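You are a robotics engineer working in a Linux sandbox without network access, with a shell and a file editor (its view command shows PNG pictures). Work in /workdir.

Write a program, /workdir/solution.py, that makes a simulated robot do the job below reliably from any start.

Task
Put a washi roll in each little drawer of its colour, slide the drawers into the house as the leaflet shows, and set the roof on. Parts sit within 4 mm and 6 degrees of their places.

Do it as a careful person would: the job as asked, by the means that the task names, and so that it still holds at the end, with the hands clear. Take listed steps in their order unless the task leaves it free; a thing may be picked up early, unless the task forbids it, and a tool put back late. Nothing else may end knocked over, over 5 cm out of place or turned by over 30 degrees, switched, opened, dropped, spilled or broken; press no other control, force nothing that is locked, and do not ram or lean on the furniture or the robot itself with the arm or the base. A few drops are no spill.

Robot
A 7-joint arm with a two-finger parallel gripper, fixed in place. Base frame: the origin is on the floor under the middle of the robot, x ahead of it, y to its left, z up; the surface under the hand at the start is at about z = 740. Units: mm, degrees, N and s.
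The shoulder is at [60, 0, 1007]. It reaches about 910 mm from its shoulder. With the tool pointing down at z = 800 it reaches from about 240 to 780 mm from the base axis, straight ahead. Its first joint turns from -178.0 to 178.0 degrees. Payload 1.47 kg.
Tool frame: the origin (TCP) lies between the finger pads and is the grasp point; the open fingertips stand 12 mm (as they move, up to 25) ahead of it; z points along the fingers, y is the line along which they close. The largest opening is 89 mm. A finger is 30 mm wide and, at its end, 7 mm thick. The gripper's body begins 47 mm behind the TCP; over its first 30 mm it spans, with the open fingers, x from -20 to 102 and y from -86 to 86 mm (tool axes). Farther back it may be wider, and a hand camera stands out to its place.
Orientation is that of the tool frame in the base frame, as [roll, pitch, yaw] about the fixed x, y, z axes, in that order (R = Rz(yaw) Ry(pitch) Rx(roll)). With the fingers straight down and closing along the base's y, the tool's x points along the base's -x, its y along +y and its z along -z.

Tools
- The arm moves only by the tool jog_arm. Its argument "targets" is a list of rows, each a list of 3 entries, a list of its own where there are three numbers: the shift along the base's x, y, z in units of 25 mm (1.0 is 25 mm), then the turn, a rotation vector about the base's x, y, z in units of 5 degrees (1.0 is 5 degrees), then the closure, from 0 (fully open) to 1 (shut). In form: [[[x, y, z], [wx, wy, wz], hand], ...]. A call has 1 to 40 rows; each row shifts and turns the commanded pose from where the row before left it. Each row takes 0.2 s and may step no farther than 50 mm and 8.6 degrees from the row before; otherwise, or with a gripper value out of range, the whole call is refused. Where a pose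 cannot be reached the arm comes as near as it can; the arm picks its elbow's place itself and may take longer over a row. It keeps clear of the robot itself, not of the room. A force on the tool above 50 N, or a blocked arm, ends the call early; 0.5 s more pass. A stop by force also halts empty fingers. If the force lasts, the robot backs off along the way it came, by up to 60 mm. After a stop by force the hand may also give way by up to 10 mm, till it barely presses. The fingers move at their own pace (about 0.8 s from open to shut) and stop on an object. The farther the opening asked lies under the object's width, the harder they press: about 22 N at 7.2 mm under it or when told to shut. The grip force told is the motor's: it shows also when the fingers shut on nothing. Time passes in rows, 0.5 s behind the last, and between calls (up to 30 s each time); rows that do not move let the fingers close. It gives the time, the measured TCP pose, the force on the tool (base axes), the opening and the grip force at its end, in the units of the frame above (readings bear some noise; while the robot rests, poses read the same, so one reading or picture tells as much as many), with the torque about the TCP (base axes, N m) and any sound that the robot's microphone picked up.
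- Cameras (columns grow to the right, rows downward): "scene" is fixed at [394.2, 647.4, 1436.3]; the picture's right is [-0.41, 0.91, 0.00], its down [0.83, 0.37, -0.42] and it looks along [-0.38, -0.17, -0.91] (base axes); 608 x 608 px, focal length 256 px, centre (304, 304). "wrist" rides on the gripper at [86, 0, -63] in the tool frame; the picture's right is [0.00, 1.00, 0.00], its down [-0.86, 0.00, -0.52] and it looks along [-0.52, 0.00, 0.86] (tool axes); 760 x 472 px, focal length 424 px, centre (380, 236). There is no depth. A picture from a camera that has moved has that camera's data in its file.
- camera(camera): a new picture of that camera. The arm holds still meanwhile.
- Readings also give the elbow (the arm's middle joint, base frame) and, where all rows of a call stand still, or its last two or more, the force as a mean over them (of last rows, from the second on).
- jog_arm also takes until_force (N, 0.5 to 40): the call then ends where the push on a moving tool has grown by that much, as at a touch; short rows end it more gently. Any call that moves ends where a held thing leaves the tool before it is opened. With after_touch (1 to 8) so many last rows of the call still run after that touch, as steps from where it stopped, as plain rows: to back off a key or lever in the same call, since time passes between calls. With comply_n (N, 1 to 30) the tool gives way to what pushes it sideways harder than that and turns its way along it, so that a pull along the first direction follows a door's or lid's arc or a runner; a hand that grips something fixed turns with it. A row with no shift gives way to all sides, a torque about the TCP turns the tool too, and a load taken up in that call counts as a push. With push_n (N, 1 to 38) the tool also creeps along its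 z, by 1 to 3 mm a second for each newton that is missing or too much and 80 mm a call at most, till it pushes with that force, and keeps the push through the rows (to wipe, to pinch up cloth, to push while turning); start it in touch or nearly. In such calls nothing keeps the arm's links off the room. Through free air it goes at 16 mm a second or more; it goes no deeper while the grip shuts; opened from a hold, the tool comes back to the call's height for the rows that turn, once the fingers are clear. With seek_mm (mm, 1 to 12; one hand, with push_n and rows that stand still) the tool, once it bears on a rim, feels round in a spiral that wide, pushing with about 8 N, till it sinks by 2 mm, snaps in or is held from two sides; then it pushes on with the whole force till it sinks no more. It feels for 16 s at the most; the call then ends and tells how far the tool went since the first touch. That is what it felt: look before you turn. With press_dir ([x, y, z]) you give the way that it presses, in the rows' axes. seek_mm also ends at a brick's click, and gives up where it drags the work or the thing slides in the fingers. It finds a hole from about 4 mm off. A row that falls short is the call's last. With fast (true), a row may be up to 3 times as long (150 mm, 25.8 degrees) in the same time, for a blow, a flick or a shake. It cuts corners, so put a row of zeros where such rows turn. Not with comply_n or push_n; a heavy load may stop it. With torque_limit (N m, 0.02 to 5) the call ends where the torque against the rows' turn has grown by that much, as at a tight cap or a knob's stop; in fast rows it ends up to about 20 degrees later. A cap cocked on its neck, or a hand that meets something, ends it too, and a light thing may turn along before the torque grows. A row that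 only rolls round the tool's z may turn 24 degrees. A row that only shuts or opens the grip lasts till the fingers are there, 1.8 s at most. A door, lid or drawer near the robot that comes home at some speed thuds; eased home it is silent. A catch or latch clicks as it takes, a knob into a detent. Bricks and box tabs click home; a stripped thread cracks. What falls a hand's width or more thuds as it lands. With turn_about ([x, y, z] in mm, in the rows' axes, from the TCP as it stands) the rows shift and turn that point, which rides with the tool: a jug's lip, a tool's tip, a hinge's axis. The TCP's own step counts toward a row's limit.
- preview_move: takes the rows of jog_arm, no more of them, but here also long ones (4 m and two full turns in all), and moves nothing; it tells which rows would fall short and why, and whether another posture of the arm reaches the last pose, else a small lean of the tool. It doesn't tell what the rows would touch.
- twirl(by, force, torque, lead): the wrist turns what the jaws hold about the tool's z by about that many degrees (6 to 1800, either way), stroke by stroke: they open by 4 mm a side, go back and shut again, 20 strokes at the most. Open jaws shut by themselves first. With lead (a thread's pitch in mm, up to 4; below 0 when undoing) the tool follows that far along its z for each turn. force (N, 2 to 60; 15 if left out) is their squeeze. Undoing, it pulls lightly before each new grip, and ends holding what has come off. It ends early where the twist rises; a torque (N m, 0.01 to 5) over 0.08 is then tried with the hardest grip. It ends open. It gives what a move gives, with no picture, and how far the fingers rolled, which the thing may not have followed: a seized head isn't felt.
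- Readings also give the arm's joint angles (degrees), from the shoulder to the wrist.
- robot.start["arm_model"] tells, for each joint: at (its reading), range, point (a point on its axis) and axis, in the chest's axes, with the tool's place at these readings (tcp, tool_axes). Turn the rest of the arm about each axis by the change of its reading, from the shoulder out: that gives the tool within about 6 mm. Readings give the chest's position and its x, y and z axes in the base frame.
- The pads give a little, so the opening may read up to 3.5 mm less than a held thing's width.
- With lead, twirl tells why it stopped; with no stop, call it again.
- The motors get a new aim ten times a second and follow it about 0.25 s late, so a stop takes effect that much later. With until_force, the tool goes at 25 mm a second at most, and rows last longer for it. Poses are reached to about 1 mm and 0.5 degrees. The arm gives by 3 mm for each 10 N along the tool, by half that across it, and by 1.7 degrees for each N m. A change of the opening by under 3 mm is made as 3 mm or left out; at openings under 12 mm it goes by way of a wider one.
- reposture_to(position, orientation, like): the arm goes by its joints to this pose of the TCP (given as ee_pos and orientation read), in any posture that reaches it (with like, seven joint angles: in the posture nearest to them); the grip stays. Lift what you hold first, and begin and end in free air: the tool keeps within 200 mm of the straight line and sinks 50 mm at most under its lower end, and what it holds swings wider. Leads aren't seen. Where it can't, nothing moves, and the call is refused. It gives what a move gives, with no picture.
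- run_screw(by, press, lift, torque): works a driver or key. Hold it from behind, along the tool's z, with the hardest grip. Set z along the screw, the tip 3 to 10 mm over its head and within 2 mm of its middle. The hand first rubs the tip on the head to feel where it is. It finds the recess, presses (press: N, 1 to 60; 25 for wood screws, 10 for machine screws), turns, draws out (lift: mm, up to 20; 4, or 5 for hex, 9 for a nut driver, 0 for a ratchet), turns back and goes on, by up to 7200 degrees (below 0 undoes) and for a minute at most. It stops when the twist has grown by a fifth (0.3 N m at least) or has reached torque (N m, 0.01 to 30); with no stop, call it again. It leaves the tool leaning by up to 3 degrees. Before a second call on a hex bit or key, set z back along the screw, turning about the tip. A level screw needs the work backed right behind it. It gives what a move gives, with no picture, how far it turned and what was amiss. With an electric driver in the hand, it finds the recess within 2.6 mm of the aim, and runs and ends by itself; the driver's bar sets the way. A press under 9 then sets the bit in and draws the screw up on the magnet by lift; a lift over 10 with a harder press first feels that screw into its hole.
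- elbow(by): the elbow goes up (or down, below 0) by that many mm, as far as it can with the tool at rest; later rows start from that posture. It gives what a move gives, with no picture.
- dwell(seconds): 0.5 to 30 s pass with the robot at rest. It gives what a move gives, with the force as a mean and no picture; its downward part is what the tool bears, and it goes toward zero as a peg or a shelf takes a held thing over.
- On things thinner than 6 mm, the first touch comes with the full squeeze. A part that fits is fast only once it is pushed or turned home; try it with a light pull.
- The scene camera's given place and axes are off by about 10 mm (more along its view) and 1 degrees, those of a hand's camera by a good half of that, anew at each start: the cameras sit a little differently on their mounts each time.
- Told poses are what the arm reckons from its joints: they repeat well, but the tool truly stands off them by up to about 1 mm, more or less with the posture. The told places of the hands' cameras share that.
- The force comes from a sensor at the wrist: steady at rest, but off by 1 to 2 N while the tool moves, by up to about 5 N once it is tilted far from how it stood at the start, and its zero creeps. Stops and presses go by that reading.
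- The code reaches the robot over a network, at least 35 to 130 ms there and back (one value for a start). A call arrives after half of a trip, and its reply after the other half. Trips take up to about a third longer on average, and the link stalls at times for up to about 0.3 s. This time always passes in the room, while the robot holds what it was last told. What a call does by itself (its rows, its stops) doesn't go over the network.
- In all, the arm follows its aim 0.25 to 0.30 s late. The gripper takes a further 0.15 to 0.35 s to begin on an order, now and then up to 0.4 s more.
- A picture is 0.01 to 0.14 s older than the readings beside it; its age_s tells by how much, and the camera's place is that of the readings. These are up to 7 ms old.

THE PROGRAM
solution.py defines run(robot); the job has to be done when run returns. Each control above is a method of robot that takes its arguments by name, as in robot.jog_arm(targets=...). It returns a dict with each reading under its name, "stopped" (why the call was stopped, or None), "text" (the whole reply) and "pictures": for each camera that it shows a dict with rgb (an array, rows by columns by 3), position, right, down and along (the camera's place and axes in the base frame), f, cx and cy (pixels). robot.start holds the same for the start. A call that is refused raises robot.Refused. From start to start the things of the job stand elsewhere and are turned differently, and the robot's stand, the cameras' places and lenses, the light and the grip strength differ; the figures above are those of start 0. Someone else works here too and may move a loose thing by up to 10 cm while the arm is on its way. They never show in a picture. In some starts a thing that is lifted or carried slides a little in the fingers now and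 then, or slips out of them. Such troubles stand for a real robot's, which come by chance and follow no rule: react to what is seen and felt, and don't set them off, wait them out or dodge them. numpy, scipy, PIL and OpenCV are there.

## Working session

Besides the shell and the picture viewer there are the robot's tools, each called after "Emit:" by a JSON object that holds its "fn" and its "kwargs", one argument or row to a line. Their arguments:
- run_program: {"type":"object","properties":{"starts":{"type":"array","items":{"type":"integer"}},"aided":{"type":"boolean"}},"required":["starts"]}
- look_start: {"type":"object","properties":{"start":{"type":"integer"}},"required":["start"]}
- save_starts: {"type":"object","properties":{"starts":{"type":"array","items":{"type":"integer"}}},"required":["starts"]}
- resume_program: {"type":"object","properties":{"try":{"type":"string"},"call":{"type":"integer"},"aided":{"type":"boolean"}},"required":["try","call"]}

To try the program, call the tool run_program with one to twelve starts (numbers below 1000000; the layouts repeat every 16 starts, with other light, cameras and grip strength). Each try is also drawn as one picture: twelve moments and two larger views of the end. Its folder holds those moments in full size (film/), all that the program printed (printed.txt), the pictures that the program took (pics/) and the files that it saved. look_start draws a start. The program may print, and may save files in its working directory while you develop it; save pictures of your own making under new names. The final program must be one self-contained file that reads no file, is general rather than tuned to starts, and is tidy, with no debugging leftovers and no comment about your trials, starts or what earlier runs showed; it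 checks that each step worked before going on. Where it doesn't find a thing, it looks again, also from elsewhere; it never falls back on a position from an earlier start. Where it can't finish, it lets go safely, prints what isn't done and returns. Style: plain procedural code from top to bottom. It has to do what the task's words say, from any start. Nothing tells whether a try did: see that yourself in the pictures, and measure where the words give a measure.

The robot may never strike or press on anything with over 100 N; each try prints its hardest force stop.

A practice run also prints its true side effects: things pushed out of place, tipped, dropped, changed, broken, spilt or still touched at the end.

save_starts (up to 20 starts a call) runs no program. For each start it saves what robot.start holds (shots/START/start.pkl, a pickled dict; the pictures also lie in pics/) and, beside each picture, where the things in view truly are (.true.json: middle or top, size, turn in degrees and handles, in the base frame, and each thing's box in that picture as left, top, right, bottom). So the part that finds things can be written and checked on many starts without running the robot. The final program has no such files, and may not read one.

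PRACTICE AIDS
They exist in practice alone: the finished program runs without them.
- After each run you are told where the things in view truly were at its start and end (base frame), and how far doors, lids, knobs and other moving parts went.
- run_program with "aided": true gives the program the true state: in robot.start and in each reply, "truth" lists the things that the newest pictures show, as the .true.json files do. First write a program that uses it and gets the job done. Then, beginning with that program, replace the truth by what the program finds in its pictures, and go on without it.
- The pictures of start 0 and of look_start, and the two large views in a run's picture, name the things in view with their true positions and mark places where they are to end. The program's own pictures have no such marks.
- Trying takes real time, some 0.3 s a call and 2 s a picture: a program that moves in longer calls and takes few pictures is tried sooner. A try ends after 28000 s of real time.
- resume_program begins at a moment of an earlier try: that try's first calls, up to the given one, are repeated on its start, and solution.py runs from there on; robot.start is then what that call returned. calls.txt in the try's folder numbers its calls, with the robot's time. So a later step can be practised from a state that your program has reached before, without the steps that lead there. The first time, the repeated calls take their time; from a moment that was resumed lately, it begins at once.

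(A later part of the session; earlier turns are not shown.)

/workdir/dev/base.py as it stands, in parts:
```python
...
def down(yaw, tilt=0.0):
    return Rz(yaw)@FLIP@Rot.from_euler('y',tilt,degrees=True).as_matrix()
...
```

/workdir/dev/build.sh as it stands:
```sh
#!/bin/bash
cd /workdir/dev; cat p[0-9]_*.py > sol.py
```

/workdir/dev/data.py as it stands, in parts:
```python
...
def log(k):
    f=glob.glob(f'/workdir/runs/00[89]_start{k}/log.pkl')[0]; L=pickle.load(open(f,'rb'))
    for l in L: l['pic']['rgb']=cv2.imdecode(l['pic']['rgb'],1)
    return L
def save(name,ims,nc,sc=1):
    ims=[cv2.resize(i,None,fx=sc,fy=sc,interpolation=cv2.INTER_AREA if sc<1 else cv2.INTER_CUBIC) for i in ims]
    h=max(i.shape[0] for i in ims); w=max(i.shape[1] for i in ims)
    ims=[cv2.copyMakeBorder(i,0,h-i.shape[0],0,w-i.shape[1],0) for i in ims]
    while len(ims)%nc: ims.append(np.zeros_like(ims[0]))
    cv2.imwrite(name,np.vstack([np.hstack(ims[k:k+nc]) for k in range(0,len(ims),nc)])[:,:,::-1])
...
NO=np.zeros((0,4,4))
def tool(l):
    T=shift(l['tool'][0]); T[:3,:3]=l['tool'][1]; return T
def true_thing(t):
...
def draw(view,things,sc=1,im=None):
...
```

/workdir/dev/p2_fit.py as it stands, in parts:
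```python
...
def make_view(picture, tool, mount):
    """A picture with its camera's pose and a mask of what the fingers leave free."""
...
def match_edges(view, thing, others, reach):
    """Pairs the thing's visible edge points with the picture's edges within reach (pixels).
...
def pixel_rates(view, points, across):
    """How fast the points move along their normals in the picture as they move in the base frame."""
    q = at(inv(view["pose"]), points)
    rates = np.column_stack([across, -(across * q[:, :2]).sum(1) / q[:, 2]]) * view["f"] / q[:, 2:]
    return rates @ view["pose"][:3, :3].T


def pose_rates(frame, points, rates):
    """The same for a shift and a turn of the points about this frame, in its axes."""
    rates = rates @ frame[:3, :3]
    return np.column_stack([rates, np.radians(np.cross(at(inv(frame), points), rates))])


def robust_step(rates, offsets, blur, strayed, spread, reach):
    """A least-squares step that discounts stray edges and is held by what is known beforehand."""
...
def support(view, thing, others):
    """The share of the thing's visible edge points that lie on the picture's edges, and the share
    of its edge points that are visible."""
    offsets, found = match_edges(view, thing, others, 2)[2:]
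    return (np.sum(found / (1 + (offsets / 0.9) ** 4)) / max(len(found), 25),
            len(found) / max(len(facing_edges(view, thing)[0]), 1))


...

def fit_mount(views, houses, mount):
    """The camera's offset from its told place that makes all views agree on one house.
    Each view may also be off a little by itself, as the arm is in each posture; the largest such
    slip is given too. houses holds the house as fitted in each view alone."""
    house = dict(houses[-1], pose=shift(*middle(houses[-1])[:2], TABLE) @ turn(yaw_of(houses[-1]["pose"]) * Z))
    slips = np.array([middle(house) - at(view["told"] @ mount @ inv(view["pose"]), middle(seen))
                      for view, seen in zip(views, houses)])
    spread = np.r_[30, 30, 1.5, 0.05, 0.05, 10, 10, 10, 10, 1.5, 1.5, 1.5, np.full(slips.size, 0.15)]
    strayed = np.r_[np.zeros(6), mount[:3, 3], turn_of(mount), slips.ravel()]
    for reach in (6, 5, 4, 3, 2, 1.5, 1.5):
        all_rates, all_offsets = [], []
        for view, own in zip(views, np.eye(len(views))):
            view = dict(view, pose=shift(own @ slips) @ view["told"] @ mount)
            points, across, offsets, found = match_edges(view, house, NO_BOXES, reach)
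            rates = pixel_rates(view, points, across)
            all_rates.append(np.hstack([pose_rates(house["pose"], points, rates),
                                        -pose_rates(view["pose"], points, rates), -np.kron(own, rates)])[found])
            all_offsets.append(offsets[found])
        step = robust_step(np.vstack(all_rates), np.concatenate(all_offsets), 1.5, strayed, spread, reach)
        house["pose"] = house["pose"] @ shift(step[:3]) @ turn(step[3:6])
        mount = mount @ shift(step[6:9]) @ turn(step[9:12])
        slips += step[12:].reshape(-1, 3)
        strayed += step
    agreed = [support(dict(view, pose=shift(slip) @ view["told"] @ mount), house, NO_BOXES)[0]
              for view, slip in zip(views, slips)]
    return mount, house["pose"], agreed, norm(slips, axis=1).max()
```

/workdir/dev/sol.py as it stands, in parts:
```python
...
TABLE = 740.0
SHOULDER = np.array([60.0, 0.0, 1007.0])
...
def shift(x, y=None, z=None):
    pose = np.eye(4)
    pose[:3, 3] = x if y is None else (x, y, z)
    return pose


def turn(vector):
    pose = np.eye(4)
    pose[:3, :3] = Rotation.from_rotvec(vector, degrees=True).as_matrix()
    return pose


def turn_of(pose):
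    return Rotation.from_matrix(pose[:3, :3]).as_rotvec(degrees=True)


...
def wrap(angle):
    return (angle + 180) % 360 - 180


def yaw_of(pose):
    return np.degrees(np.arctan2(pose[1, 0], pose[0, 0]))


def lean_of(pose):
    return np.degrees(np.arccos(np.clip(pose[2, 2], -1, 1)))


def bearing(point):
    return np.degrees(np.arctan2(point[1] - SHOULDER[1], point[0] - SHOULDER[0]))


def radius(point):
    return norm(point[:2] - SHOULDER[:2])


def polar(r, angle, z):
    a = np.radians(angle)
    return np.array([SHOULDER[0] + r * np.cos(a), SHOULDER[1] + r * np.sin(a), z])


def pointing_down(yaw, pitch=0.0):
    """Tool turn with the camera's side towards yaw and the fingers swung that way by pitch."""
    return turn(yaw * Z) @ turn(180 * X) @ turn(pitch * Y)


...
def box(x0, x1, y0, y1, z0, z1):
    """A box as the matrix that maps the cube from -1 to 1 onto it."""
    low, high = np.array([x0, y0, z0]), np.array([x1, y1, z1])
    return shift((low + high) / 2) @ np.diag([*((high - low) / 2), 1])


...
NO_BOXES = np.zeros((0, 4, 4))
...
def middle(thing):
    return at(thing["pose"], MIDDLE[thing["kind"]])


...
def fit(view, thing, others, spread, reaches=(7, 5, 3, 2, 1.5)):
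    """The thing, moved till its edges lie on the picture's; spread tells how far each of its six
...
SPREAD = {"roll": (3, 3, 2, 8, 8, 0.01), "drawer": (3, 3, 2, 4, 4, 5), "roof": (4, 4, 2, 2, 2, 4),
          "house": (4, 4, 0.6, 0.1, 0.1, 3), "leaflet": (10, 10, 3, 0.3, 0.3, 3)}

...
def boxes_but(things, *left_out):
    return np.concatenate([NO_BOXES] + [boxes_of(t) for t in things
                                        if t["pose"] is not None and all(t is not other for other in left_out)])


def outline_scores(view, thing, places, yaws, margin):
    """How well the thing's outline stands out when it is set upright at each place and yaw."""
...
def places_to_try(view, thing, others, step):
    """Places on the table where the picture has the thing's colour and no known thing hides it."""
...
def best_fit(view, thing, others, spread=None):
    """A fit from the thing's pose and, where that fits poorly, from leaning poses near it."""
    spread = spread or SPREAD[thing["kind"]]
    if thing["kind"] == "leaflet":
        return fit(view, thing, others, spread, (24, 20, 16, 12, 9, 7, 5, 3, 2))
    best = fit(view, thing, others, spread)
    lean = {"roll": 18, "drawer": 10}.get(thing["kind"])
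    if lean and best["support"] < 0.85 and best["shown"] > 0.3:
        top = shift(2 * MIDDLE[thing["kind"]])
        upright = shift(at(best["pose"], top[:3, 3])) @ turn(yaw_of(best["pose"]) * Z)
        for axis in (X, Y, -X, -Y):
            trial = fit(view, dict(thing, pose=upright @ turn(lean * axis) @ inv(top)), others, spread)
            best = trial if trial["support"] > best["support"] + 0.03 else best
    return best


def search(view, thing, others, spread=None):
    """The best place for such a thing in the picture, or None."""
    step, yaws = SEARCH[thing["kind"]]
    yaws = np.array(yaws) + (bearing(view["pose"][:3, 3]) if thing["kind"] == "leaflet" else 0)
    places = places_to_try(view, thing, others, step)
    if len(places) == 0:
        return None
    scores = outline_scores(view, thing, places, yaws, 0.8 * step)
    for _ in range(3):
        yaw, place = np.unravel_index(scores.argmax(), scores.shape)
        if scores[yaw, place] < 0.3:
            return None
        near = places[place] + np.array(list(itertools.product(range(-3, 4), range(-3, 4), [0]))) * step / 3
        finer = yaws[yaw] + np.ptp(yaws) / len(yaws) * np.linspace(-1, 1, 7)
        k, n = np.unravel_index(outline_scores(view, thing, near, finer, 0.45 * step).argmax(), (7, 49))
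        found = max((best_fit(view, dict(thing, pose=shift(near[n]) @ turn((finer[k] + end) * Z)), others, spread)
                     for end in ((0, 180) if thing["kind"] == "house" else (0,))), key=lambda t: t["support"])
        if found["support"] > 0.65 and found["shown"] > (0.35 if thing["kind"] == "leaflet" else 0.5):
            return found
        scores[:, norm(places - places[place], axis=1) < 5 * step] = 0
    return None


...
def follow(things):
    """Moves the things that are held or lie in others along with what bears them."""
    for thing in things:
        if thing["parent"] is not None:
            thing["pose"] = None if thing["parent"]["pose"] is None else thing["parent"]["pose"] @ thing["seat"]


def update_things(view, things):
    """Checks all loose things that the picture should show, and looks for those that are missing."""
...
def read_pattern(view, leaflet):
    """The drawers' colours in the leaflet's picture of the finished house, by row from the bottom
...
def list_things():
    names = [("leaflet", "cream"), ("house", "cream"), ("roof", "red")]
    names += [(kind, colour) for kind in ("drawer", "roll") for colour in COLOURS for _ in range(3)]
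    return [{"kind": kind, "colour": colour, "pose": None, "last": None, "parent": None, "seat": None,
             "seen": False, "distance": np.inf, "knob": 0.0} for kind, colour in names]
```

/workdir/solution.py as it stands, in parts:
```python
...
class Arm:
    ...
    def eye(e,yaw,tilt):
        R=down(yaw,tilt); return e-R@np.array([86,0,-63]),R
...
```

View /workdir/dev/t.png

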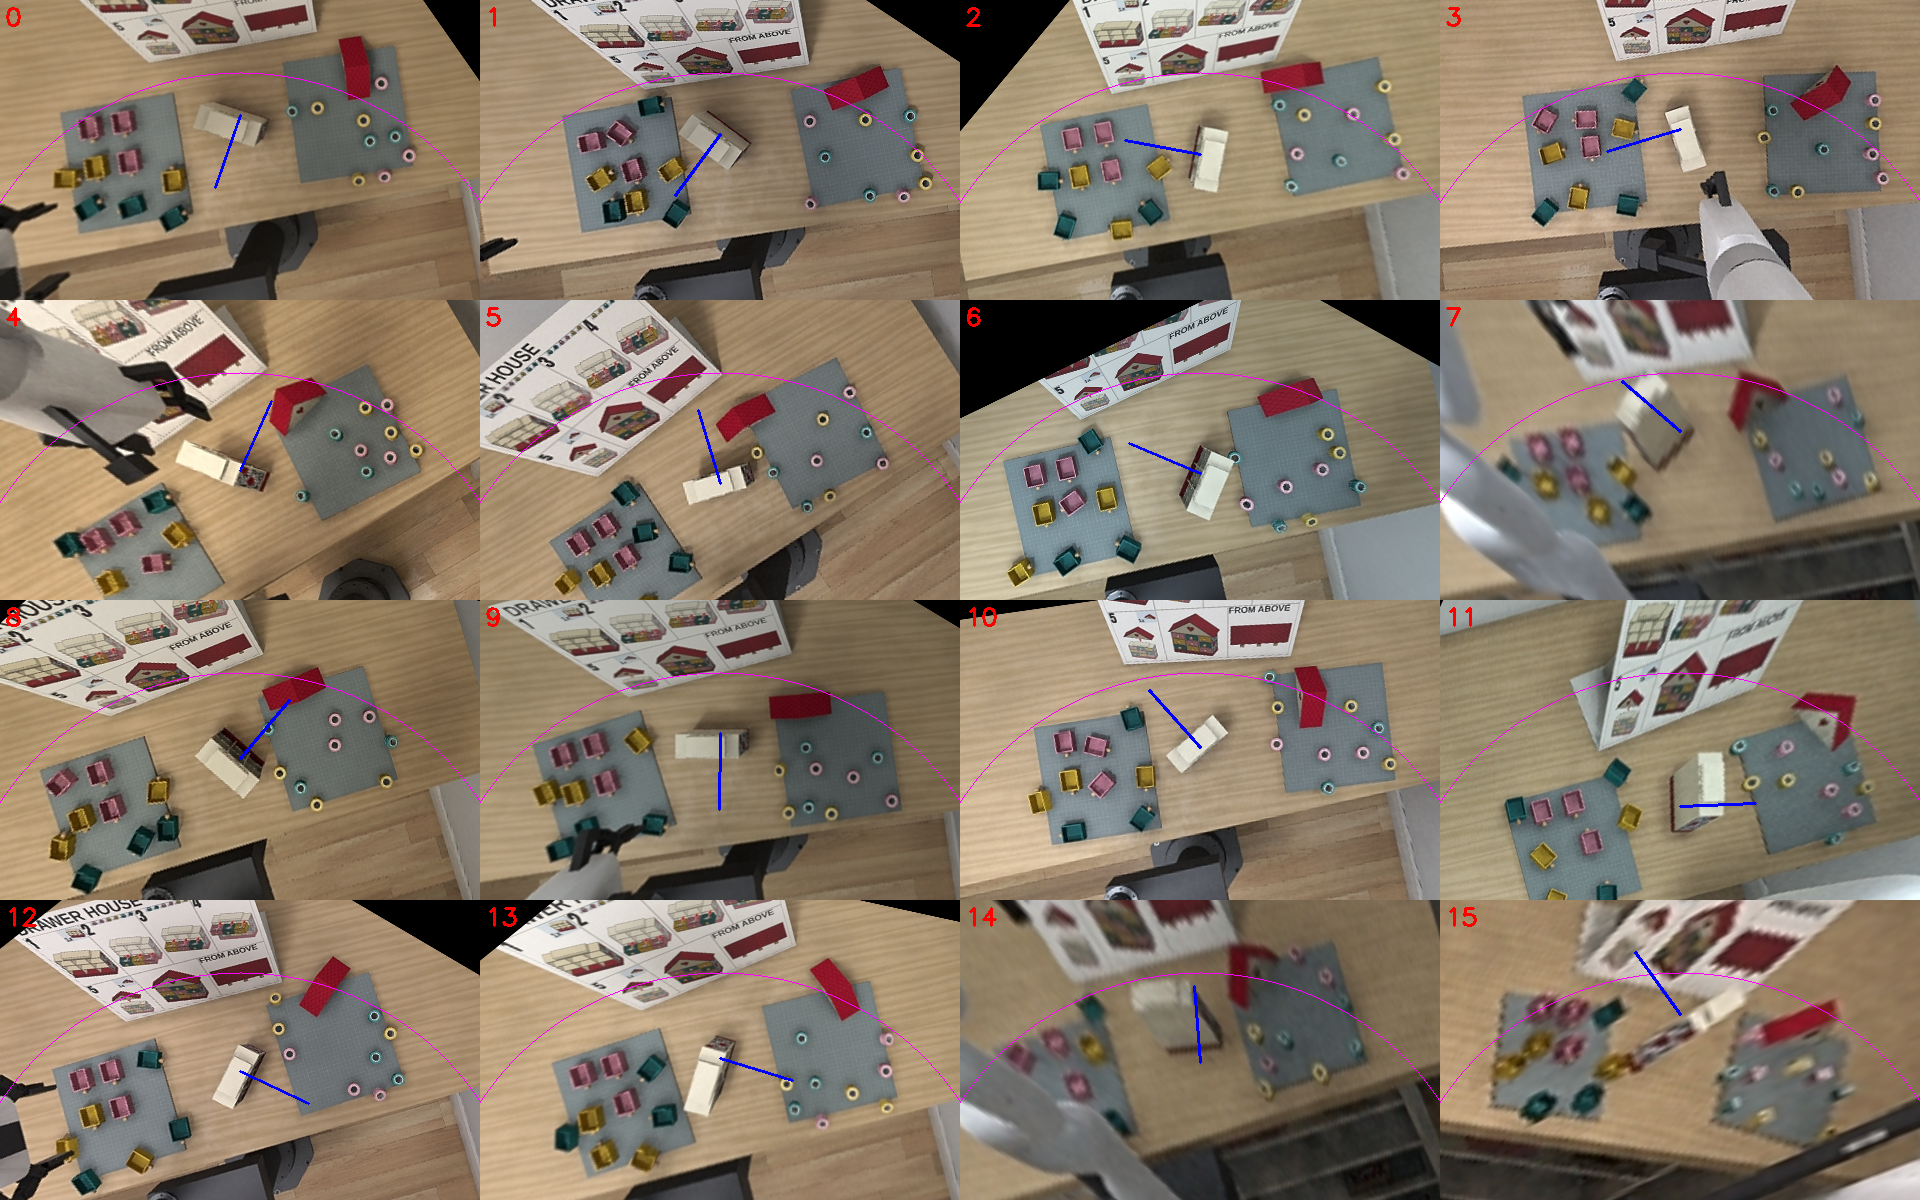

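```bash
cd /workdir/dev && cat > p4_move.py <<'EOF'
# ---------------------------------------------------------------- moving the arm

CRUISE = 905.0
WIDEST = 88.8
DOWN = turn(180 * X)
LENS = np.array([86.4, 0.0, -62.6])
SIGHT = np.array([-0.518, 0.0, 0.856])
TABLE_TOP = box(-1500, 1500, -1500, 1500, 600, TABLE)[None]
PALM = [box(-22, 22, -52, 52, -75, -47), box(-37, 37, -52, 52, -140, -75), box(-55, -25, -20, 20, -125, -75),
        box(68, 104, -18, 18, -90, -45), box(30, 85, -10, 10, -135, -85), box(-50, 50, -62, 62, -300, -140)]


def tips_ahead(opening):
    """How far the fingertips stand ahead of the TCP; they swing forward as they close."""
    return np.sqrt(55 ** 2 - (opening / 2 - 9) ** 2) - 29.8


def hand_boxes(opening):
    tip, pad = tips_ahead(opening), opening / 2
    finger = [box(-15, 15, pad, pad + 7.7, tip - 18, tip), box(-15, 15, pad, pad + 13.5, tip - 45, tip - 18),
              box(-15, 15, pad, pad + 28, tip - 60, tip - 45), box(-15, 15, 0, pad + 42, -70, tip - 60)]
    return np.array(PALM + finger + [turn(180 * Z) @ part for part in finger])


def gap(these, those):
    """The room between two sets of boxes, up to 50 mm; below zero they overlap."""
    apart = these[:, None, :3, 3] - those[None, :, :3, 3]
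    sizes = [norm(boxes[:, :3, :3], axis=(1, 2)) for boxes in (these, those)]
    i, j = np.nonzero(norm(apart, axis=2) < sizes[0][:, None] + sizes[1] + 50)
    a, b = these[i, :3, :3].swapaxes(1, 2), those[j, :3, :3].swapaxes(1, 2)
    axes = np.concatenate([a, b, np.cross(a[:, :, None], b[:, None]).reshape(-1, 9, 3)], axis=1)
    axes /= norm(axes, axis=2, keepdims=True) + 1e-9
    extent = np.abs(axes @ np.concatenate([a, b], axis=1).swapaxes(1, 2)).sum(2)
    return (np.abs((axes * apart[i, j][:, None]).sum(2)) - extent).max(1).min(initial=50)


def borne_by(things, bearer):
    direct = [t for t in things if t["parent"] is bearer]
    return direct + [t for thing in direct for t in borne_by(things, thing)]


def room(rig, pose, opening, *left_out):
    """The room that the hand, with what it holds, has from all other things at this pose."""
    held = borne_by(rig["things"], rig["hand"])
    load = inv(rig["hand"]["pose"]) @ boxes_but(held)
    return gap(pose @ np.concatenate([hand_boxes(opening), load]),
               np.concatenate([TABLE_TOP, boxes_but(rig["things"], *held, *left_out)]))


def reach_left(pose):
    """How much farther from the shoulder the wrist could be."""
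    along = pose[:3, 2]
    flange = pose[:3, 3] - 247 * along - SHOULDER
    across = flange - (flange @ along) * along
    return 632 - norm(flange - 76 * across / norm(across))


def note(rig, reply):
    """Takes in the robot's readings."""
    pose = shift(reply["ee_pos"])
    pose[:3, :3] = Rotation.from_euler("xyz", reply["orientation"], degrees=True).as_matrix()
    rig["reply"], rig["hand"]["pose"] = reply, pose
    follow(rig["things"])


def rows_through(rig, poses):
    return [[list((b - a)[:3, 3] / 25), list(turn_of(b @ inv(a)) / 5), rig["closure"]]
            for a, b in zip([rig["hand"]["pose"]] + poses, poses)]


def straight(start, goal, step):
    spin = turn_of(inv(start) @ goal)
    count = int(max(norm((goal - start)[:3, 3]) / step, 5 * norm(spin) / step)) + 1
    return [shift(u * (goal - start)[:3, 3]) @ start @ turn(u * spin) for u in np.arange(1, count + 1) / count]


def pass_through(rig, poses, **limits):
    """Runs through the poses; false if the arm was stopped or fell short."""
    for first in range(0, len(poses), 40):
        part = poses[first:first + 40]
        note(rig, rig["robot"].jog_arm(targets=rows_through(rig, part), **limits))
        if rig["reply"]["stopped"] or norm((rig["hand"]["pose"] - part[-1])[:3, 3]) > 6:
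            return False
    return True


def glide(rig, *goals, step=20, **limits):
    """Moves on straight lines from goal to goal."""
    starts = (rig["hand"]["pose"],) + goals
    return pass_through(rig, [pose for a, b in zip(starts, goals) for pose in straight(a, b, step)], **limits)


def settle(rig, goal):
    """Brings the tool exactly onto a pose that it is near."""
    for _ in range(4):
        error = inv(rig["hand"]["pose"]) @ goal
        if norm(error[:3, 3]) < 0.3 and norm(turn_of(error)) < 0.3:
            break
        pass_through(rig, straight(rig["hand"]["pose"], goal, 8) + [goal] * 2)


def set_fingers(rig, opening):
    closure = 1 - float(np.clip(opening / WIDEST, 0, 1))
    if closure != rig["closure"]:
        rig["closure"] = closure
        pass_through(rig, [rig["hand"]["pose"]] * 4)


def arm_coordinates(pose):
    """Radius, bearing and height of the tool, the roll of the wrist, and the tool's tilt in its own axes."""
    level = Rotation.from_matrix((pose @ DOWN)[:3, :3]).as_quat()
    yaw = np.degrees(2 * np.arctan2(level[2], level[3]))
    place = pose[:3, 3]
    return np.r_[radius(place), bearing(place), place[2], wrap(bearing(place) - yaw),
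                 turn_of(DOWN @ turn(-yaw * Z) @ pose)[:2]]


def arm_pose(coordinates):
    """The pose at these coordinates, drawn in as far as it is out of reach."""
    r, angle, z, roll = coordinates[:4]
    pose = shift(polar(r, angle, z)) @ pointing_down(angle - roll) @ turn(np.r_[coordinates[4:], 0])
    while reach_left(pose) < 0 and r > 300:
        r -= 2
        pose[:3, 3] = polar(r, angle, z)
    return pose


def routes(rig, goal):
    """Ways to the goal, the simplest first: direct if it is near, else up, round and down."""
    start, end = arm_coordinates(rig["hand"]["pose"]), arm_coordinates(goal)
    start[3] += 360 * round((rig["reply"]["joint angles"][6] - start[3]) / 360)
    rolls = sorted((roll for roll in end[3] + np.array([-360, 0, 360]) if abs(roll) < 192),
                   key=lambda roll: abs(roll - start[3]) + 20 * max(abs(roll) - 172, 0))
    near = norm((goal - rig["hand"]["pose"])[:3, 3]) < 130 or min(start[2], end[2]) > CRUISE
    for via, roll in itertools.product([0] * int(near) + [None, 500, 420, 580], rolls):
        end[3] = roll
        high = [np.r_[c[:2], max(c[2], CRUISE), c[3:]] for c in (start, end) if via != 0]
        if via:
            inner = [np.r_[via, c[1:]] for c in high]
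            high = [high[0], inner[0], np.r_[via, min(start[1], 95), high[0][2], start[3] / 2, 0, 0],
                    np.r_[via, min(end[1], 95), high[1][2], np.clip(roll, -120, 90), 0, 0], inner[1], high[1]]
            for c, ref in ((high[2], start), (high[3], end)):
                c[4:] = ref[4:]
        corners, poses = [start] + high + [end], [rig["hand"]["pose"]]
        for a, b in zip(corners, corners[1:]):
            change = b - a
            length = max(norm([change[0], np.radians(change[1]) * max(a[0], b[0]), change[2]]),
                         5 * (abs(change[1] - change[3]) + norm(change[4:])))
            for u in np.linspace(0, 1, int(np.ceil(length / 38)) + 1)[1:]:
                poses += straight(poses[-1], arm_pose(a + u * change), 42)
        yield poses[1:] or [goal]


def travel(rig, goal):
    """Goes to the goal by a way that is clear of all known things and that the arm can follow."""
    opening = rig["reply"]["opening"]
    margin = min(10, room(rig, rig["hand"]["pose"], opening) - 1, room(rig, goal, opening) - 1)
    if reach_left(goal) < 0 or room(rig, goal, opening) < 2:
        return False
    for poses in routes(rig, goal):
        if all(room(rig, pose, opening) > margin for pose in poses):
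            outline = poses[::-(len(poses) // 40 + 1)][::-1]
            if "every row" in rig["robot"].preview_move(targets=rows_through(rig, outline))["text"]:
                if pass_through(rig, poses):
                    return True
                break
    return False


def aimed_at(target, yaw, pitch, distance):
    """The tool's pose from which the camera sees the target in the middle of its picture."""
    return shift(target) @ pointing_down(yaw, pitch) @ shift(-LENS - distance * SIGHT)


EOF
cat > p5_look.py <<'EOF'
# ---------------------------------------------------------------- looking round

UNCALIBRATED = (15, 15, 15, 1.5, 1.5, 5)


def take_view(rig):
    return make_view(rig["robot"].camera(camera="wrist")["pictures"]["wrist"], rig["hand"]["pose"], rig["mount"])


def look(rig):
    view = take_view(rig)
    update_things(view, rig["things"])
    return view


def overview(rig, angles, pitches, r=530):
    """Takes the camera high over the table to each bearing, and there to each pitch."""
    for k, angle in enumerate(dict.fromkeys(np.clip(angles, -110, 108))):
        for pitch in pitches[::(-1) ** k]:
            if travel(rig, aimed_at(polar(r, angle, 1160), angle, pitch, 0)):
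                yield angle


def read_leaflet(rig):
    """Looks for the leaflet, faces it and reads which colour goes where."""
    leaflet = rig["leaflet"]
    for _ in overview(rig, bearing(middle(rig["house"])) + np.array([10, 40, -20, 70, -50]), (70,)):
        found = search(take_view(rig), leaflet, NO_BOXES, UNCALIBRATED)
        for r in (530, 470) if found else ():
            place = polar(r, bearing(middle(found)), 1160)
            ahead = middle(found) - place
            if travel(rig, aimed_at(place, bearing(middle(found)), np.degrees(np.arctan2(norm(ahead[:2]), -ahead[2])) + 26, 0)):
                view = take_view(rig)
                faced = search(view, leaflet, NO_BOXES, UNCALIBRATED)
                pattern = faced and faced["shown"] > 0.6 and read_pattern(view, faced)
                if pattern:
                    leaflet["pose"] = faced["pose"]
                    return pattern
    return None


def find_house(rig):
    start = bearing(rig["hand"]["pose"][:3, 3])
    for _ in overview(rig, start + np.array([0, 35, 70, -35, -70, -105, 105]), (22, 45)):
        found = search(take_view(rig), rig["house"], NO_BOXES, UNCALIBRATED)
        if found:
            rig["house"]["pose"] = found["pose"]
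            return True
    return False


def calibrate(rig):
    """Finds how the camera sits on its mount, from pictures of the house taken from all sides."""
    house, views, seen = rig["house"], [], []
    for roll, first_pitch in ((150, -15), (90, 20), (30, -15), (-30, 30), (-90, -15), (-150, 10)):
        if any(travel(rig, aimed_at(middle(house), bearing(middle(house)) - roll, pitch, 240))
               for pitch in range(first_pitch, 45, 10)):
            view = take_view(rig)
            found = search(view, house, NO_BOXES, UNCALIBRATED)
            if found:
                house["pose"] = found["pose"]
                views.append(view)
                seen.append(found)
    if len(views) < 4:
        return False
    mount, pose, agreed, slip = max((fit_mount(views, seen, rig["mount"], end) for end in (0, 180)),
                                    key=lambda result: np.mean(result[2]))
    if min(agreed) < 0.6 or slip > 1.5:
        return False
    rig["mount"], house["pose"] = mount, pose
    return True


def survey(rig, wanted):
    """Looks over the table, from ever new places, till all these things are found."""
    for r, offset in ((530, 0), (440, 17), (600, -12)):
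        for _ in overview(rig, rig["middle"] + offset + np.array([-38, 0, 35, 70]), (45, 15), r):
            look(rig)
            if all(thing["pose"] is not None for thing in wanted):
                return True
    return False


EOF
python - <<'EOF'
s=open('p2_fit.py').read()
s=s.replace('''def fit_mount(views, houses, mount):''','''def fit_mount(views, houses, mount, end):''')
s=s.replace('''houses holds the house as fitted in each view alone."""
    house = dict(houses[-1], pose=shift(*middle(houses[-1])[:2], TABLE) @ turn(yaw_of(houses[-1]["pose"]) * Z))''','''houses holds the house as fitted in each view alone; end turns it round."""
    last = houses[-1]
    house = dict(last, pose=shift(*middle(last)[:2], TABLE) @ turn((yaw_of(last["pose"]) + end) * Z))''')
open('p2_fit.py','w').write(s)
EOF
./build.sh; cat > t9.py <<'EOF'
from data import *; import time,sys
from sol import *
np.set_printoptions(linewidth=200,suppress=True,precision=1)
M=pickle.load(open('mounts.pkl','rb'))
for k in map(int,sys.argv[1:]):
    L=log(k); things=list_things(); t0=time.time(); views=[]; seen=[]
    for l in L:
        if l['tag']!='calib': continue
        v=make_view(l['pic'],tool(l),np.eye(4)); h=search(v,things[1],NO,UNCALIBRATED)
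        if h: views.append(v); seen.append(h)
        H=[true_thing(t) for t in l['truth'] if t['name']=='drawer house']
    R=[fit_mount(views,seen,np.eye(4),e) for e in (0,180)]
    m,p,a,s=max(R,key=lambda r:np.mean(r[2]))
    print(k,len(views),sum(l['tag']=='calib' for l in L),[round(np.mean(r[2]),2) for r in R],'min %.2f slip %.2f'%(min(a),s),(m-M[k])[:3,3],(p-H[0]['pose'])[:3,3],round(wrap(yaw_of(p)-yaw_of(H[0]['pose'])),1),round(time.time()-t0,1))
EOF
python t9.py $(seq 16 31)
```

```text
16 5 6 [np.float64(0.91), np.float64(0.75)] min 0.84 slip 0.48 [ 0.4  0.2 -0.3] [-0.1  0.9 -1. ] 0.3 1.0
17 6 6 [np.float64(0.73), np.float64(0.9)] min 0.83 slip 0.26 [ 0.1  0.1 -0.1] [-0.3  0.5 -0.8] -0.3 1.3
18 5 6 [np.float64(0.62), np.float64(0.88)] min 0.75 slip 0.22 [-0.1  0.3 -0. ] [ 0.9 -0.1 -0.1] 0.1 1.2
19 4 6 [np.float64(0.89), np.float64(0.7)] min 0.76 slip 0.25 [ 0.1  0.  -0.6] [ 1.5 -0.2  0. ] -0.7 1.1
20 6 6 [np.float64(0.94), np.float64(0.64)] min 0.91 slip 0.23 [ 0.2 -0.1  0.1] [ 0.4 -1.2 -0.9] 0.4 1.4
21 3 6 [np.float64(0.94), np.float64(0.48)] min 0.84 slip 0.14 [-0.1  0.5 -0.2] [-0.5 -0.4 -0.6] -0.0 1.0
22 4 6 [np.float64(0.79), np.float64(0.92)] min 0.76 slip 0.23 [-0.5  0.6  0.5] [-0.6  0.5 -0.6] -0.0 1.0
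23 4 6 [np.float64(0.87), np.float64(0.83)] min 0.68 slip 0.25 [ 1.2 -0.1  0.4] [ 1.3  0.6 -1.3] -0.5 1.1
24 5 6 [np.float64(0.96), np.float64(0.61)] min 0.92 slip 0.14 [-0.1 -0.  -0. ] [-0.4  0.2 -1. ] -0.4 1.5
25 6 6 [np.float64(0.93), np.float64(0.77)] min 0.84 slip 0.40 [ 0.3 -0.1  0.2] [-0.5  0.4 -2. ] -0.4 1.2
26 6 6 [np.float64(0.77), np.float64(0.92)] min 0.88 slip 0.17 [ 0.1 -0.1  0.1] [-0.3 -0.7 -1. ] 0.5 1.1
27 5 6 [np.float64(0.89), np.float64(0.64)] min 0.83 slip 0.20 [ 0.2  0.2 -0.2] [-0.5  0.4 -1. ] -0.5 1.3
28 6 6 [np.float64(0.9), np.float64(0.77)] min 0.74 slip 0.42 [-0.8 -0.1  0.1] [ 0.1  0.1 -0.6] 0.4 1.4
29 5 6 [np.float64(0.87), np.float64(0.73)] min 0.79 slip 0.14 [-0.4  0.8  0.1] [ 0.6 -0.1 -0.7] 0.5 1.2
30 6 6 [np.float64(0.93), np.float64(0.71)] min 0.89 slip 0.38 [-1.   0.3 -0.2] [-0.4 -0.7 -0.2] 0.4 1.2
31 3 6 [np.float64(0.95), np.float64(0.95)] min 0.86 slip 0.14 [-0.4 -0.3  1.3] [ 0.8 -0.2 -2.5] -179.5 1.6
```

```bash
cd /workdir/dev && cat > t10.py <<'EOF'
from data import *; import time,sys
from sol import *
ims=[]
for k in map(int,sys.argv[1:]):
    L=log(k); things=list_things()
    for l in L:
        if l['tag']!='calib': continue
        v=make_view(l['pic'],tool(l),np.eye(4)); h=search(v,things[1],NO,UNCALIBRATED)
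        im=draw(v,[h] if h else [])
        cv2.putText(im,'%d %.2f'%(k,h['support'] if h else -1),(10,40),0,1.2,(255,0,0),3); ims.append(im[20:420,130:630] if 0 else im)
save('t.png',ims,6,0.42)
EOF
python t10.py 21 31 23 19
```

```text
(no output)
```

View /workdir/dev/t.png

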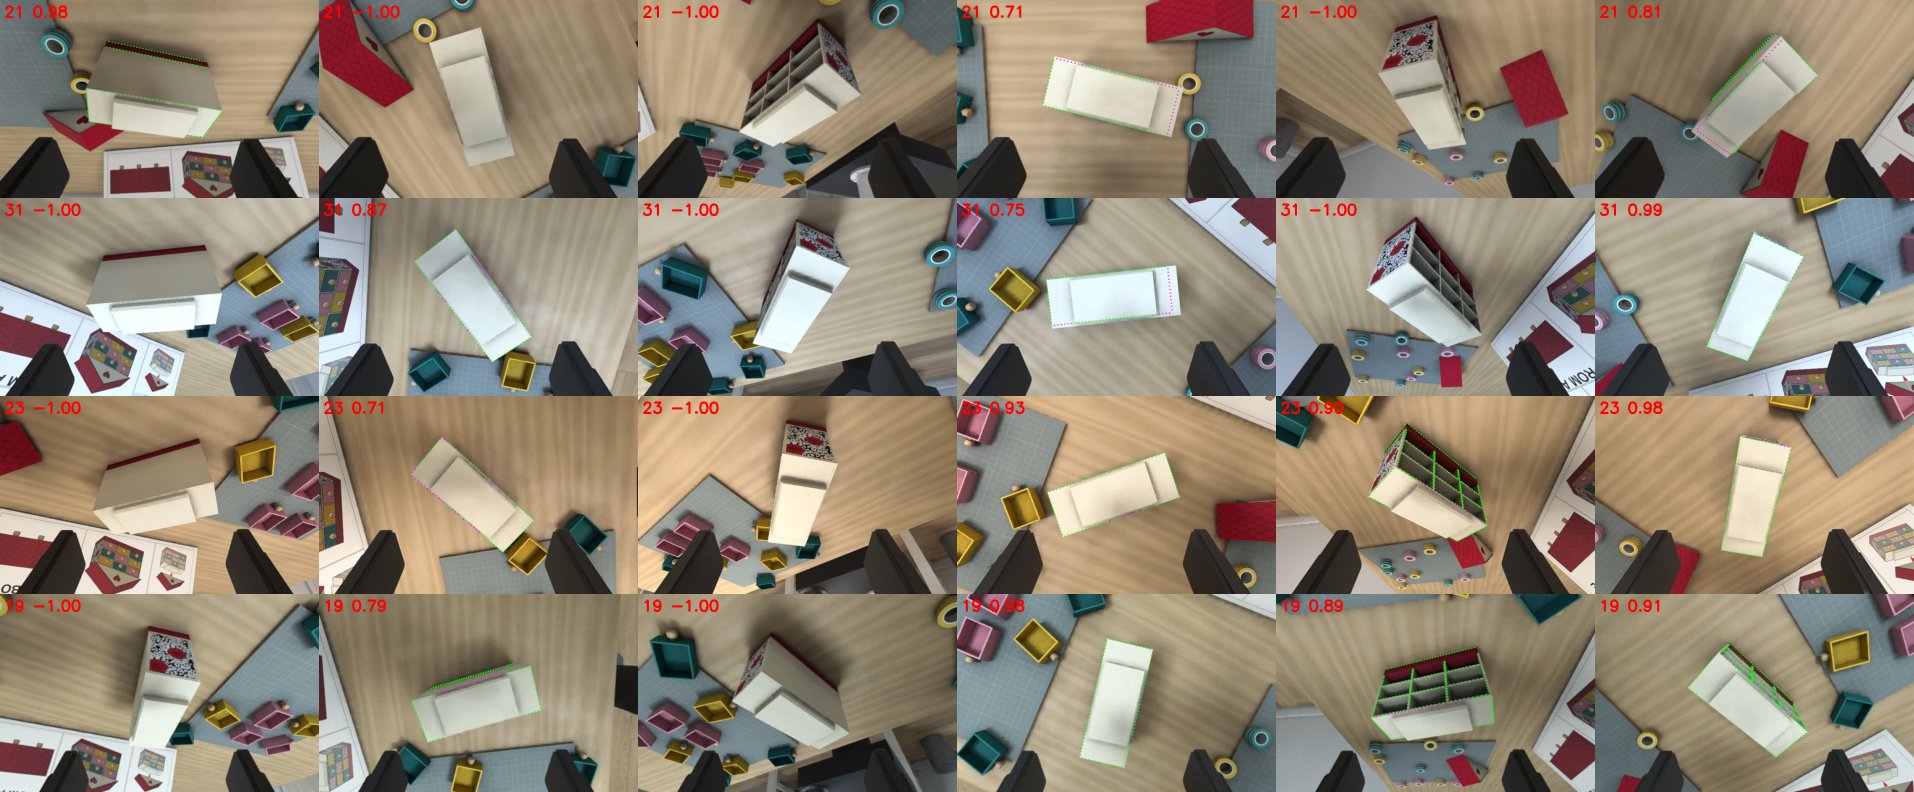

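```bash
cd /workdir/dev && cat > t11.py <<'EOF'
from data import *; import time,sys
from sol import *
np.set_printoptions(linewidth=200,suppress=True,precision=2)
for k in map(int,sys.argv[1:]):
    L=log(k); things=list_things(); out=[]
    for l in L:
        if l['tag']!='calib': continue
        H=[true_thing(t) for t in l['truth'] if t['name']=='drawer house'][0]
        v=make_view(l['pic'],tool(l),np.eye(4)); h=things[1]
        pl=places_to_try(v,h,NO,7); yaws=np.arange(0,180,9)
        if not len(pl): out.append('noplace'); continue
        sc=outline_scores(v,h,pl,yaws,5.6); y,p=np.unravel_index(sc.argmax(),sc.shape)
        f=[fit(v,dict(h,pose=shift(pl[p])@turn((yaws[y]+e)*Z)),NO,UNCALIBRATED,(20,16,12,9,7,5,3,2,1.5)) for e in (0,180)]
        f=max(f,key=lambda t:t['support'])
        out.append('%.2f d%d y%d s%.2f'%(sc.max(),norm(pl[p]-H['pose'][:3,3]),wrap(2*(yaws[y]-yaw_of(H['pose'])))/2,f['support']))
    print(k,' | '.join(out))
EOF
python t11.py $(seq 16 31)
```

```text
16 0.53 d5 y2 s0.91 | 0.69 d4 y2 s0.93 | 0.62 d4 y2 s0.85 | 0.80 d4 y2 s0.99 | 0.61 d3 y2 s0.85 | 0.76 d1 y2 s0.93
17 0.61 d326 y45 s0.51 | 0.75 d7 y0 s0.94 | 0.46 d7 y0 s0.84 | 0.76 d8 y0 s1.00 | 0.73 d10 y0 s0.87 | 0.79 d9 y0 s0.93
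18 0.59 d275 y49 s0.42 | 0.40 d5 y-5 s0.63 | 0.50 d2 y4 s0.88 | 0.68 d3 y4 s1.00 | 0.77 d6 y4 s0.85 | 0.60 d5 y-5 s0.63
19 0.54 d266 y15 s0.38 | 0.42 d6 y-3 s0.79 | 0.57 d305 y87 s0.24 | 0.77 d9 y-3 s0.98 | 0.69 d16 y-3 s0.89 | 0.77 d11 y-3 s0.91
20 0.46 d11 y0 s0.87 | 0.76 d3 y0 s0.95 | 0.71 d6 y0 s0.92 | 0.79 d3 y0 s0.96 | 0.44 d13 y0 s0.93 | 0.64 d5 y0 s0.94
21 0.50 d13 y-1 s0.98 | 0.64 d5 y-1 s0.83 | 0.55 d15 y-1 s0.88 | 0.70 d7 y-1 s0.99 | 0.50 d1 y-1 s0.56 | 0.39 d5 y-1 s0.83
22 0.65 d6 y0 s0.96 | 0.42 d7 y0 s0.79 | 0.54 d17 y0 s0.29 | 0.77 d5 y0 s0.99 | 0.56 d4 y0 s0.89 | 0.54 d10 y0 s0.92
23 0.58 d1 y-3 s0.98 | 0.42 d2 y-3 s0.74 | 0.49 d17 y6 s0.61 | 0.68 d4 y-3 s0.93 | 0.76 d5 y-3 s0.90 | 0.70 d3 y-3 s0.98
24 0.39 d181 y-5 s0.26 | 0.41 d8 y-5 s0.62 | 0.75 d15 y4 s0.92 | 0.56 d5 y-5 s1.00 | 0.51 d9 y4 s0.95 | 0.53 d5 y-5 s0.93
25 0.59 d1 y-1 s0.88 | 0.69 d5 y-1 s0.94 | 0.59 d4 y-1 s0.84 | 0.78 d4 y-1 s1.00 | 0.72 d3 y-1 s0.91 | 0.79 d4 y-1 s0.94
26 0.72 d9 y-1 s0.99 | 0.68 d4 y-1 s0.93 | 0.58 d10 y-1 s0.82 | 0.78 d4 y-1 s1.00 | 0.65 d8 y-1 s0.89 | 0.43 d1 y8 s0.73
27 0.56 d13 y4 s0.50 | 0.48 d4 y4 s0.83 | 0.75 d2 y4 s0.89 | 0.62 d3 y-5 s0.99 | 0.73 d1 y4 s0.94 | 0.42 d4 y4 s0.82
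28 0.57 d9 y-3 s0.89 | 0.44 d8 y-3 s0.84 | 0.66 d8 y-3 s0.81 | 0.76 d4 y-3 s0.99 | 0.53 d4 y6 s0.91 | 0.67 d2 y-3 s0.98
29 0.61 d6 y4 s0.74 | 0.43 d3 y4 s0.84 | 0.57 d4 y-5 s0.90 | 0.78 d7 y4 s0.97 | 0.62 d7 y4 s0.78 | 0.64 d4 y4 s0.97
30 0.63 d6 y3 s0.99 | 0.64 d8 y3 s0.90 | 0.60 d14 y3 s0.91 | 0.67 d6 y3 s0.99 | 0.58 d9 y3 s0.88 | 0.44 d7 y3 s0.91
31 0.61 d320 y-34 s0.51 | 0.46 d6 y-7 s0.89 | 0.55 d308 y-43 s0.40 | 0.60 d8 y2 s0.99 | 0.58 d5 y2 s0.88 | 0.40 d7 y2 s1.00
```

```bash
cd /workdir/dev && python - <<'EOF'
s=open('p2_fit.py').read()
a=s.index('def fit_mount'); 
s=s[:a]+'''def fit_mount(views, house, mount):
    """The camera's offset from its told place that makes all views agree on one house.
    Each view may also be off a little by itself, as the arm is in each posture. Gives the offset,
    the house's pose and each view's support."""
    house, slips = dict(house), np.zeros((len(views), 3))
    spread = np.r_[30, 30, 1.5, 0.05, 0.05, 10, 10, 10, 10, 1.5, 1.5, 1.5, np.full(slips.size, 0.15)]
    strayed = np.r_[np.zeros(6), mount[:3, 3], turn_of(mount), slips.ravel()]
    for reach in (36, 30, 24, 20, 16, 12, 9, 7, 5, 4, 3, 2, 1.5, 1.5):
        all_rates, all_offsets = [], []
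        for view, own in zip(views, np.eye(len(views))):
            view = dict(view, pose=shift(own @ slips) @ view["told"] @ mount)
            points, across, offsets, found = match_edges(view, house, NO_BOXES, reach)
            rates = pixel_rates(view, points, across)
            all_rates.append(np.hstack([pose_rates(house["pose"], points, rates),
                                        -pose_rates(view["pose"], points, rates), -np.kron(own, rates)])[found])
            all_offsets.append(offsets[found])
        step = robust_step(np.vstack(all_rates), np.concatenate(all_offsets), reach, strayed, spread, reach)
        house["pose"] = house["pose"] @ shift(step[:3]) @ turn(step[3:6])
        mount = mount @ shift(step[6:9]) @ turn(step[9:12])
        slips += step[12:].reshape(-1, 3)
        strayed += step
    return mount, house["pose"], [support(dict(view, pose=shift(slip) @ view["told"] @ mount), house, NO_BOXES)[0]
                                  for view, slip in zip(views, slips)]


'''
open('p2_fit.py','w').write(s)
s=open('p3_find.py').read()
s=s.replace('''    if thing["kind"] == "leaflet":
        return fit(view, thing, others, spread, (24, 20, 16, 12, 9, 7, 5, 3, 2))
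''','''    if spread == UNCALIBRATED:
        return fit(view, thing, others, spread, (24, 20, 16, 12, 9, 7, 5, 3, 2))
''')
s=s.replace('''"house": (4, 4, 0.6, 0.1, 0.1, 3), "leaflet": (10, 10, 3, 0.3, 0.3, 3)}''','''"house": (4, 4, 0.6, 0.1, 0.1, 3)}
UNCALIBRATED = (15, 15, 15, 1.5, 1.5, 5)''')
s=s.replace("    for _ in range(3):\n        yaw, place","    for _ in range(6 if thing[\"kind\"] == \"house\" else 3):\n        yaw, place")
open('p3_find.py','w').write(s)
s=open('p5_look.py').read()
s=s.replace("UNCALIBRATED = (15, 15, 15, 1.5, 1.5, 5)\n\n\n","")
open('p5_look.py','w').write(s)
EOF
./build.sh; cat > t9.py <<'EOF'
from data import *; import time,sys
from sol import *
np.set_printoptions(linewidth=200,suppress=True,precision=2)
M=pickle.load(open('mounts.pkl','rb'))
for k in map(int,sys.argv[1:]):
    L=log(k); things=list_things(); t0=time.time(); 
    views=[make_view(l['pic'],tool(l),np.eye(4)) for l in L if l['tag']=='calib']
    H=[true_thing(t) for l in L if l['tag']=='calib' for t in l['truth'] if t['name']=='drawer house'][-1]
    out=[]
    for l in L:
        if l['tag']!='survey': continue
        h=search(make_view(l['pic'],tool(l),np.eye(4)),things[1],NO,UNCALIBRATED)
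        if not h: continue
        R=[fit_mount(views,dict(h,pose=shift(*middle(h)[:2],740)@turn((yaw_of(h['pose'])+e)*Z)),np.eye(4)) for e in (0,180)]
        m,p,a=max(R,key=lambda r:np.mean(r[2]))
        out.append('d%d %.2f/%.2f min%.2f m%.1f h%.1f y%.1f'%(norm(middle(h)-middle(H)),np.mean(a),min(np.mean(r[2]) for r in R),min(a),norm((m-M[k])[:3,3]),norm((p-H['pose'])[:3,3]),wrap(yaw_of(p)-yaw_of(H['pose']))))
        if len(out)==3: break
    print(k,' | '.join(out),round(time.time()-t0,1))
EOF
python t9.py $(seq 16 31)
```

```text
16 d5 0.91/0.74 min0.84 m0.3 h1.4 y0.4 | d9 0.91/0.74 min0.84 m0.3 h1.4 y0.4 1.7
17 d13 0.90/0.73 min0.82 m0.2 h1.0 y-0.3 | d13 0.90/0.73 min0.83 m0.2 h1.0 y-0.3 | d11 0.90/0.73 min0.83 m0.2 h1.0 y-0.3 2.6
18 d5 0.84/0.58 min0.61 m0.1 h0.9 y0.0 | d5 0.83/0.59 min0.61 m0.1 h0.9 y0.0 | d4 0.83/0.59 min0.61 m0.1 h0.9 y0.0 2.2
19 d9 0.84/0.59 min0.66 m0.2 h1.6 y-0.6 | d9 0.84/0.59 min0.66 m0.1 h1.6 y-0.6 | d9 0.84/0.59 min0.66 m0.1 h1.6 y-0.6 2.3
20 d4 0.94/0.64 min0.91 m0.2 h1.6 y0.4 | d35 0.49/0.29 min0.43 m1.1 h45.8 y0.8 | d5 0.94/0.64 min0.91 m0.2 h1.6 y0.4 2.7
21 d11 0.88/0.66 min0.82 m0.2 h1.0 y0.4 | d14 0.88/0.66 min0.82 m0.2 h1.0 y0.4 | d17 0.88/0.66 min0.82 m0.2 h1.0 y0.4 2.5
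22 d13 0.90/0.76 min0.74 m0.3 h0.7 y0.1 | d9 0.90/0.76 min0.74 m0.3 h0.7 y0.1 | d10 0.90/0.76 min0.74 m0.3 h0.7 y0.1 2.0
23 d6 0.86/0.73 min0.71 m0.7 h2.1 y-0.2 | d5 0.86/0.73 min0.71 m0.7 h2.1 y-0.2 | d6 0.86/0.73 min0.71 m0.6 h2.1 y-0.2 2.3
24 d13 0.92/0.65 min0.72 m0.2 h1.1 y-0.5 | d14 0.92/0.65 min0.72 m0.2 h1.1 y-0.5 | d15 0.92/0.65 min0.72 m0.2 h1.1 y-0.5 2.5
25 d4 0.93/0.77 min0.84 m0.4 h2.1 y-0.4 | d3 0.93/0.77 min0.84 m0.4 h2.1 y-0.4 | d3 0.93/0.77 min0.84 m0.4 h2.1 y-0.4 2.4
26 d7 0.92/0.77 min0.88 m0.2 h1.3 y0.5 | d8 0.92/0.77 min0.88 m0.2 h1.3 y0.5 | d7 0.92/0.77 min0.88 m0.2 h1.3 y0.5 2.2
27 d6 0.88/0.63 min0.83 m0.2 h1.5 y-0.2 | d5 0.88/0.63 min0.83 m0.2 h1.5 y-0.2 3.4
28 d6 0.90/0.78 min0.74 m0.8 h0.7 y0.4 | d6 0.90/0.78 min0.74 m0.8 h0.7 y0.4 | d6 0.90/0.78 min0.74 m0.8 h0.7 y0.4 2.4
29 d6 0.89/0.75 min0.79 m0.4 h0.8 y0.4 | d5 0.89/0.75 min0.78 m0.4 h0.8 y0.4 | d5 0.89/0.75 min0.79 m0.4 h0.8 y0.4 2.0
30 d21 0.93/0.71 min0.89 m1.1 h0.8 y0.4 | d17 0.93/0.71 min0.89 m1.1 h0.8 y0.4 | d19 0.93/0.71 min0.89 m1.1 h0.8 y0.4 2.1
31 d12 0.92/0.76 min0.86 m0.5 h1.3 y-0.5 3.8
```

```bash
cd /workdir/dev && cat > t12.py <<'EOF'
from data import *; import time,sys
from sol import *
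np.set_printoptions(linewidth=200,suppress=True,precision=1)
M=pickle.load(open('mounts.pkl','rb'))
for k in map(int,sys.argv[1:]):
    L=log(k); things=list_things(); t0=time.time(); truth=[]
    S=[l for l in L if l['tag'] in('survey','leaflet')]
    for l in S:
        for t in l['truth']:
            t=true_thing(t)
            if t and not any(u['kind']==t['kind'] and norm(middle(u)-middle(t))<10 for u in truth): truth.append(t)
    things[0]['pose']=[t for t in truth if t['kind']=='leaflet'][0]['pose'] if any(t['kind']=='leaflet' for t in truth) else None
    for l in S:
        if l['tag']=='survey': update_things(make_view(l['pic'],tool(l),M[k]),things)
    out=[];E=[]
    for t in things[1:]:
        if t['pose'] is None: out.append('MISS '+t['colour']+t['kind']); continue
        c=[u for u in truth if (u['kind'],u['colour'])==(t['kind'],t['colour']) and norm(middle(u)-middle(t))<15]
        if not c: out.append('? %s%s%s'%(t['colour'],t['kind'],middle(t).round())); continue
        e=norm(middle(c[0])-middle(t)); y=wrap(yaw_of(t['pose'])-yaw_of(c[0]['pose'])); E.append(e)
        if t['kind'] in('roof','house'): y=wrap(2*y)/2
        if e>5 or (t['kind']!='roll' and abs(y)>5) or abs(lean_of(t['pose'])-c[0]['tilt'])>7: out.append('%s%s e%.0f y%.0f l%.0f/%d k%.0f'%(t['colour'],t['kind'],e,y,lean_of(t['pose']),c[0]['tilt'],t['knob']))
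    print(k,len(truth),'mean %.1f'%np.mean(E),out,'minknob %.1f'%min(t['knob'] for t in things if t['kind']=='drawer'),round(time.time()-t0,1))
EOF
python t12.py $(seq 16 31)
```

```text
16 16 mean 1.5 ['? redroof[474. 675. 767.]', '? yellowdrawer[-179.  558.  755.]', '? tealroll[305. 599. 753.]', '? yellowroll[471. 545. 754.]'] minknob 4.1 5.3
17 16 mean 1.5 ['? redroof[498. 625. 764.]', '? yellowdrawer[-165.  500.  755.]', '? tealroll[485. 360. 754.]', '? yellowroll[625. 369. 753.]'] minknob 5.7 5.7
18 16 mean 2.3 ['creamhouse e9 y-0 l0/0 k0', '? redroof[420. 650. 765.]', '? yellowdrawer[-152.  510.  757.]', '? tealroll[368. 588. 754.]', '? yellowroll[626. 453. 753.]'] minknob 0.9 7.1
19 16 mean 1.9 ['? redroof[469. 646. 764.]', '? yellowdrawer[-212.  562.  755.]', 'pinkdrawer e3 y0 l12/0 k17', '? tealroll[450. 506. 755.]', '? yellowroll[583. 557. 753.]'] minknob 4.6 5.9
20 21 mean 2.2 ['yellowdrawer e5 y-87 l8/0 k0'] minknob 0.0 4.5
21 21 mean 2.1 ['redroof e6 y0 l6/4 k0', 'tealdrawer e7 y0 l0/0 k6'] minknob 4.3 5.3
22 16 mean 1.3 ['? redroof[434. 598. 765.]', '? yellowdrawer[-232.  452.  756.]', '? tealroll[540. 345. 752.]', '? yellowroll[508. 437. 755.]'] minknob 2.3 5.9
23 16 mean 2.7 ['? redroof[400. 612. 765.]', '? yellowdrawer[-152.  500.  755.]', 'tealroll e5 y-37 l17/0 k0', '? tealroll[640. 530. 752.]', '? yellowroll[643. 365. 753.]', 'pinkroll e5 y-15 l2/0 k0'] minknob 1.7 5.3
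24 16 mean 1.6 ['? redroof[397. 595. 765.]', 'tealdrawer e6 y1 l0/0 k8', '? yellowdrawer[-204.  445.  755.]', '? tealroll[589. 397. 752.]', '? yellowroll[365. 306. 753.]'] minknob 8.1 6.6
25 16 mean 2.0 ['? redroof[341. 618. 764.]', '? yellowdrawer[-230.  489.  755.]', '? tealroll[339. 514. 753.]', '? yellowroll[378. 346. 753.]'] minknob 4.1 5.7
26 20 mean 1.9 ['tealdrawer e3 y-89 l1/0 k0', 'yellowdrawer e7 y-89 l2/0 k1', '? tealroll[622. 462. 753.]'] minknob 0.0 5.4
27 21 mean 2.1 [] minknob 3.4 6.5
28 16 mean 1.9 ['? redroof[459. 606. 765.]', 'tealdrawer e6 y-0 l12/12 k3', '? yellowdrawer[-204.  453.  756.]', '? tealroll[568. 327. 753.]', '? yellowroll[581. 443. 753.]'] minknob 0.6 8.2
29 16 mean 2.3 ['? redroof[519. 597. 766.]', '? yellowdrawer[-137.  442.  754.]', '? tealroll[409. 389. 756.]', '? yellowroll[490. 344. 756.]'] minknob 2.0 8.6
30 16 mean 2.0 ['? redroof[390. 564. 764.]', 'tealdrawer e5 y0 l11/12 k10', '? yellowdrawer[-223.  428.  757.]', '? tealroll[419. 388. 754.]', '? yellowroll[336. 291. 752.]'] minknob 2.3 6.1
31 21 mean 2.2 ['tealdrawer e4 y180 l1/0 k0', 'tealdrawer e5 y-0 l1/0 k14'] minknob 0.0 5.8
```

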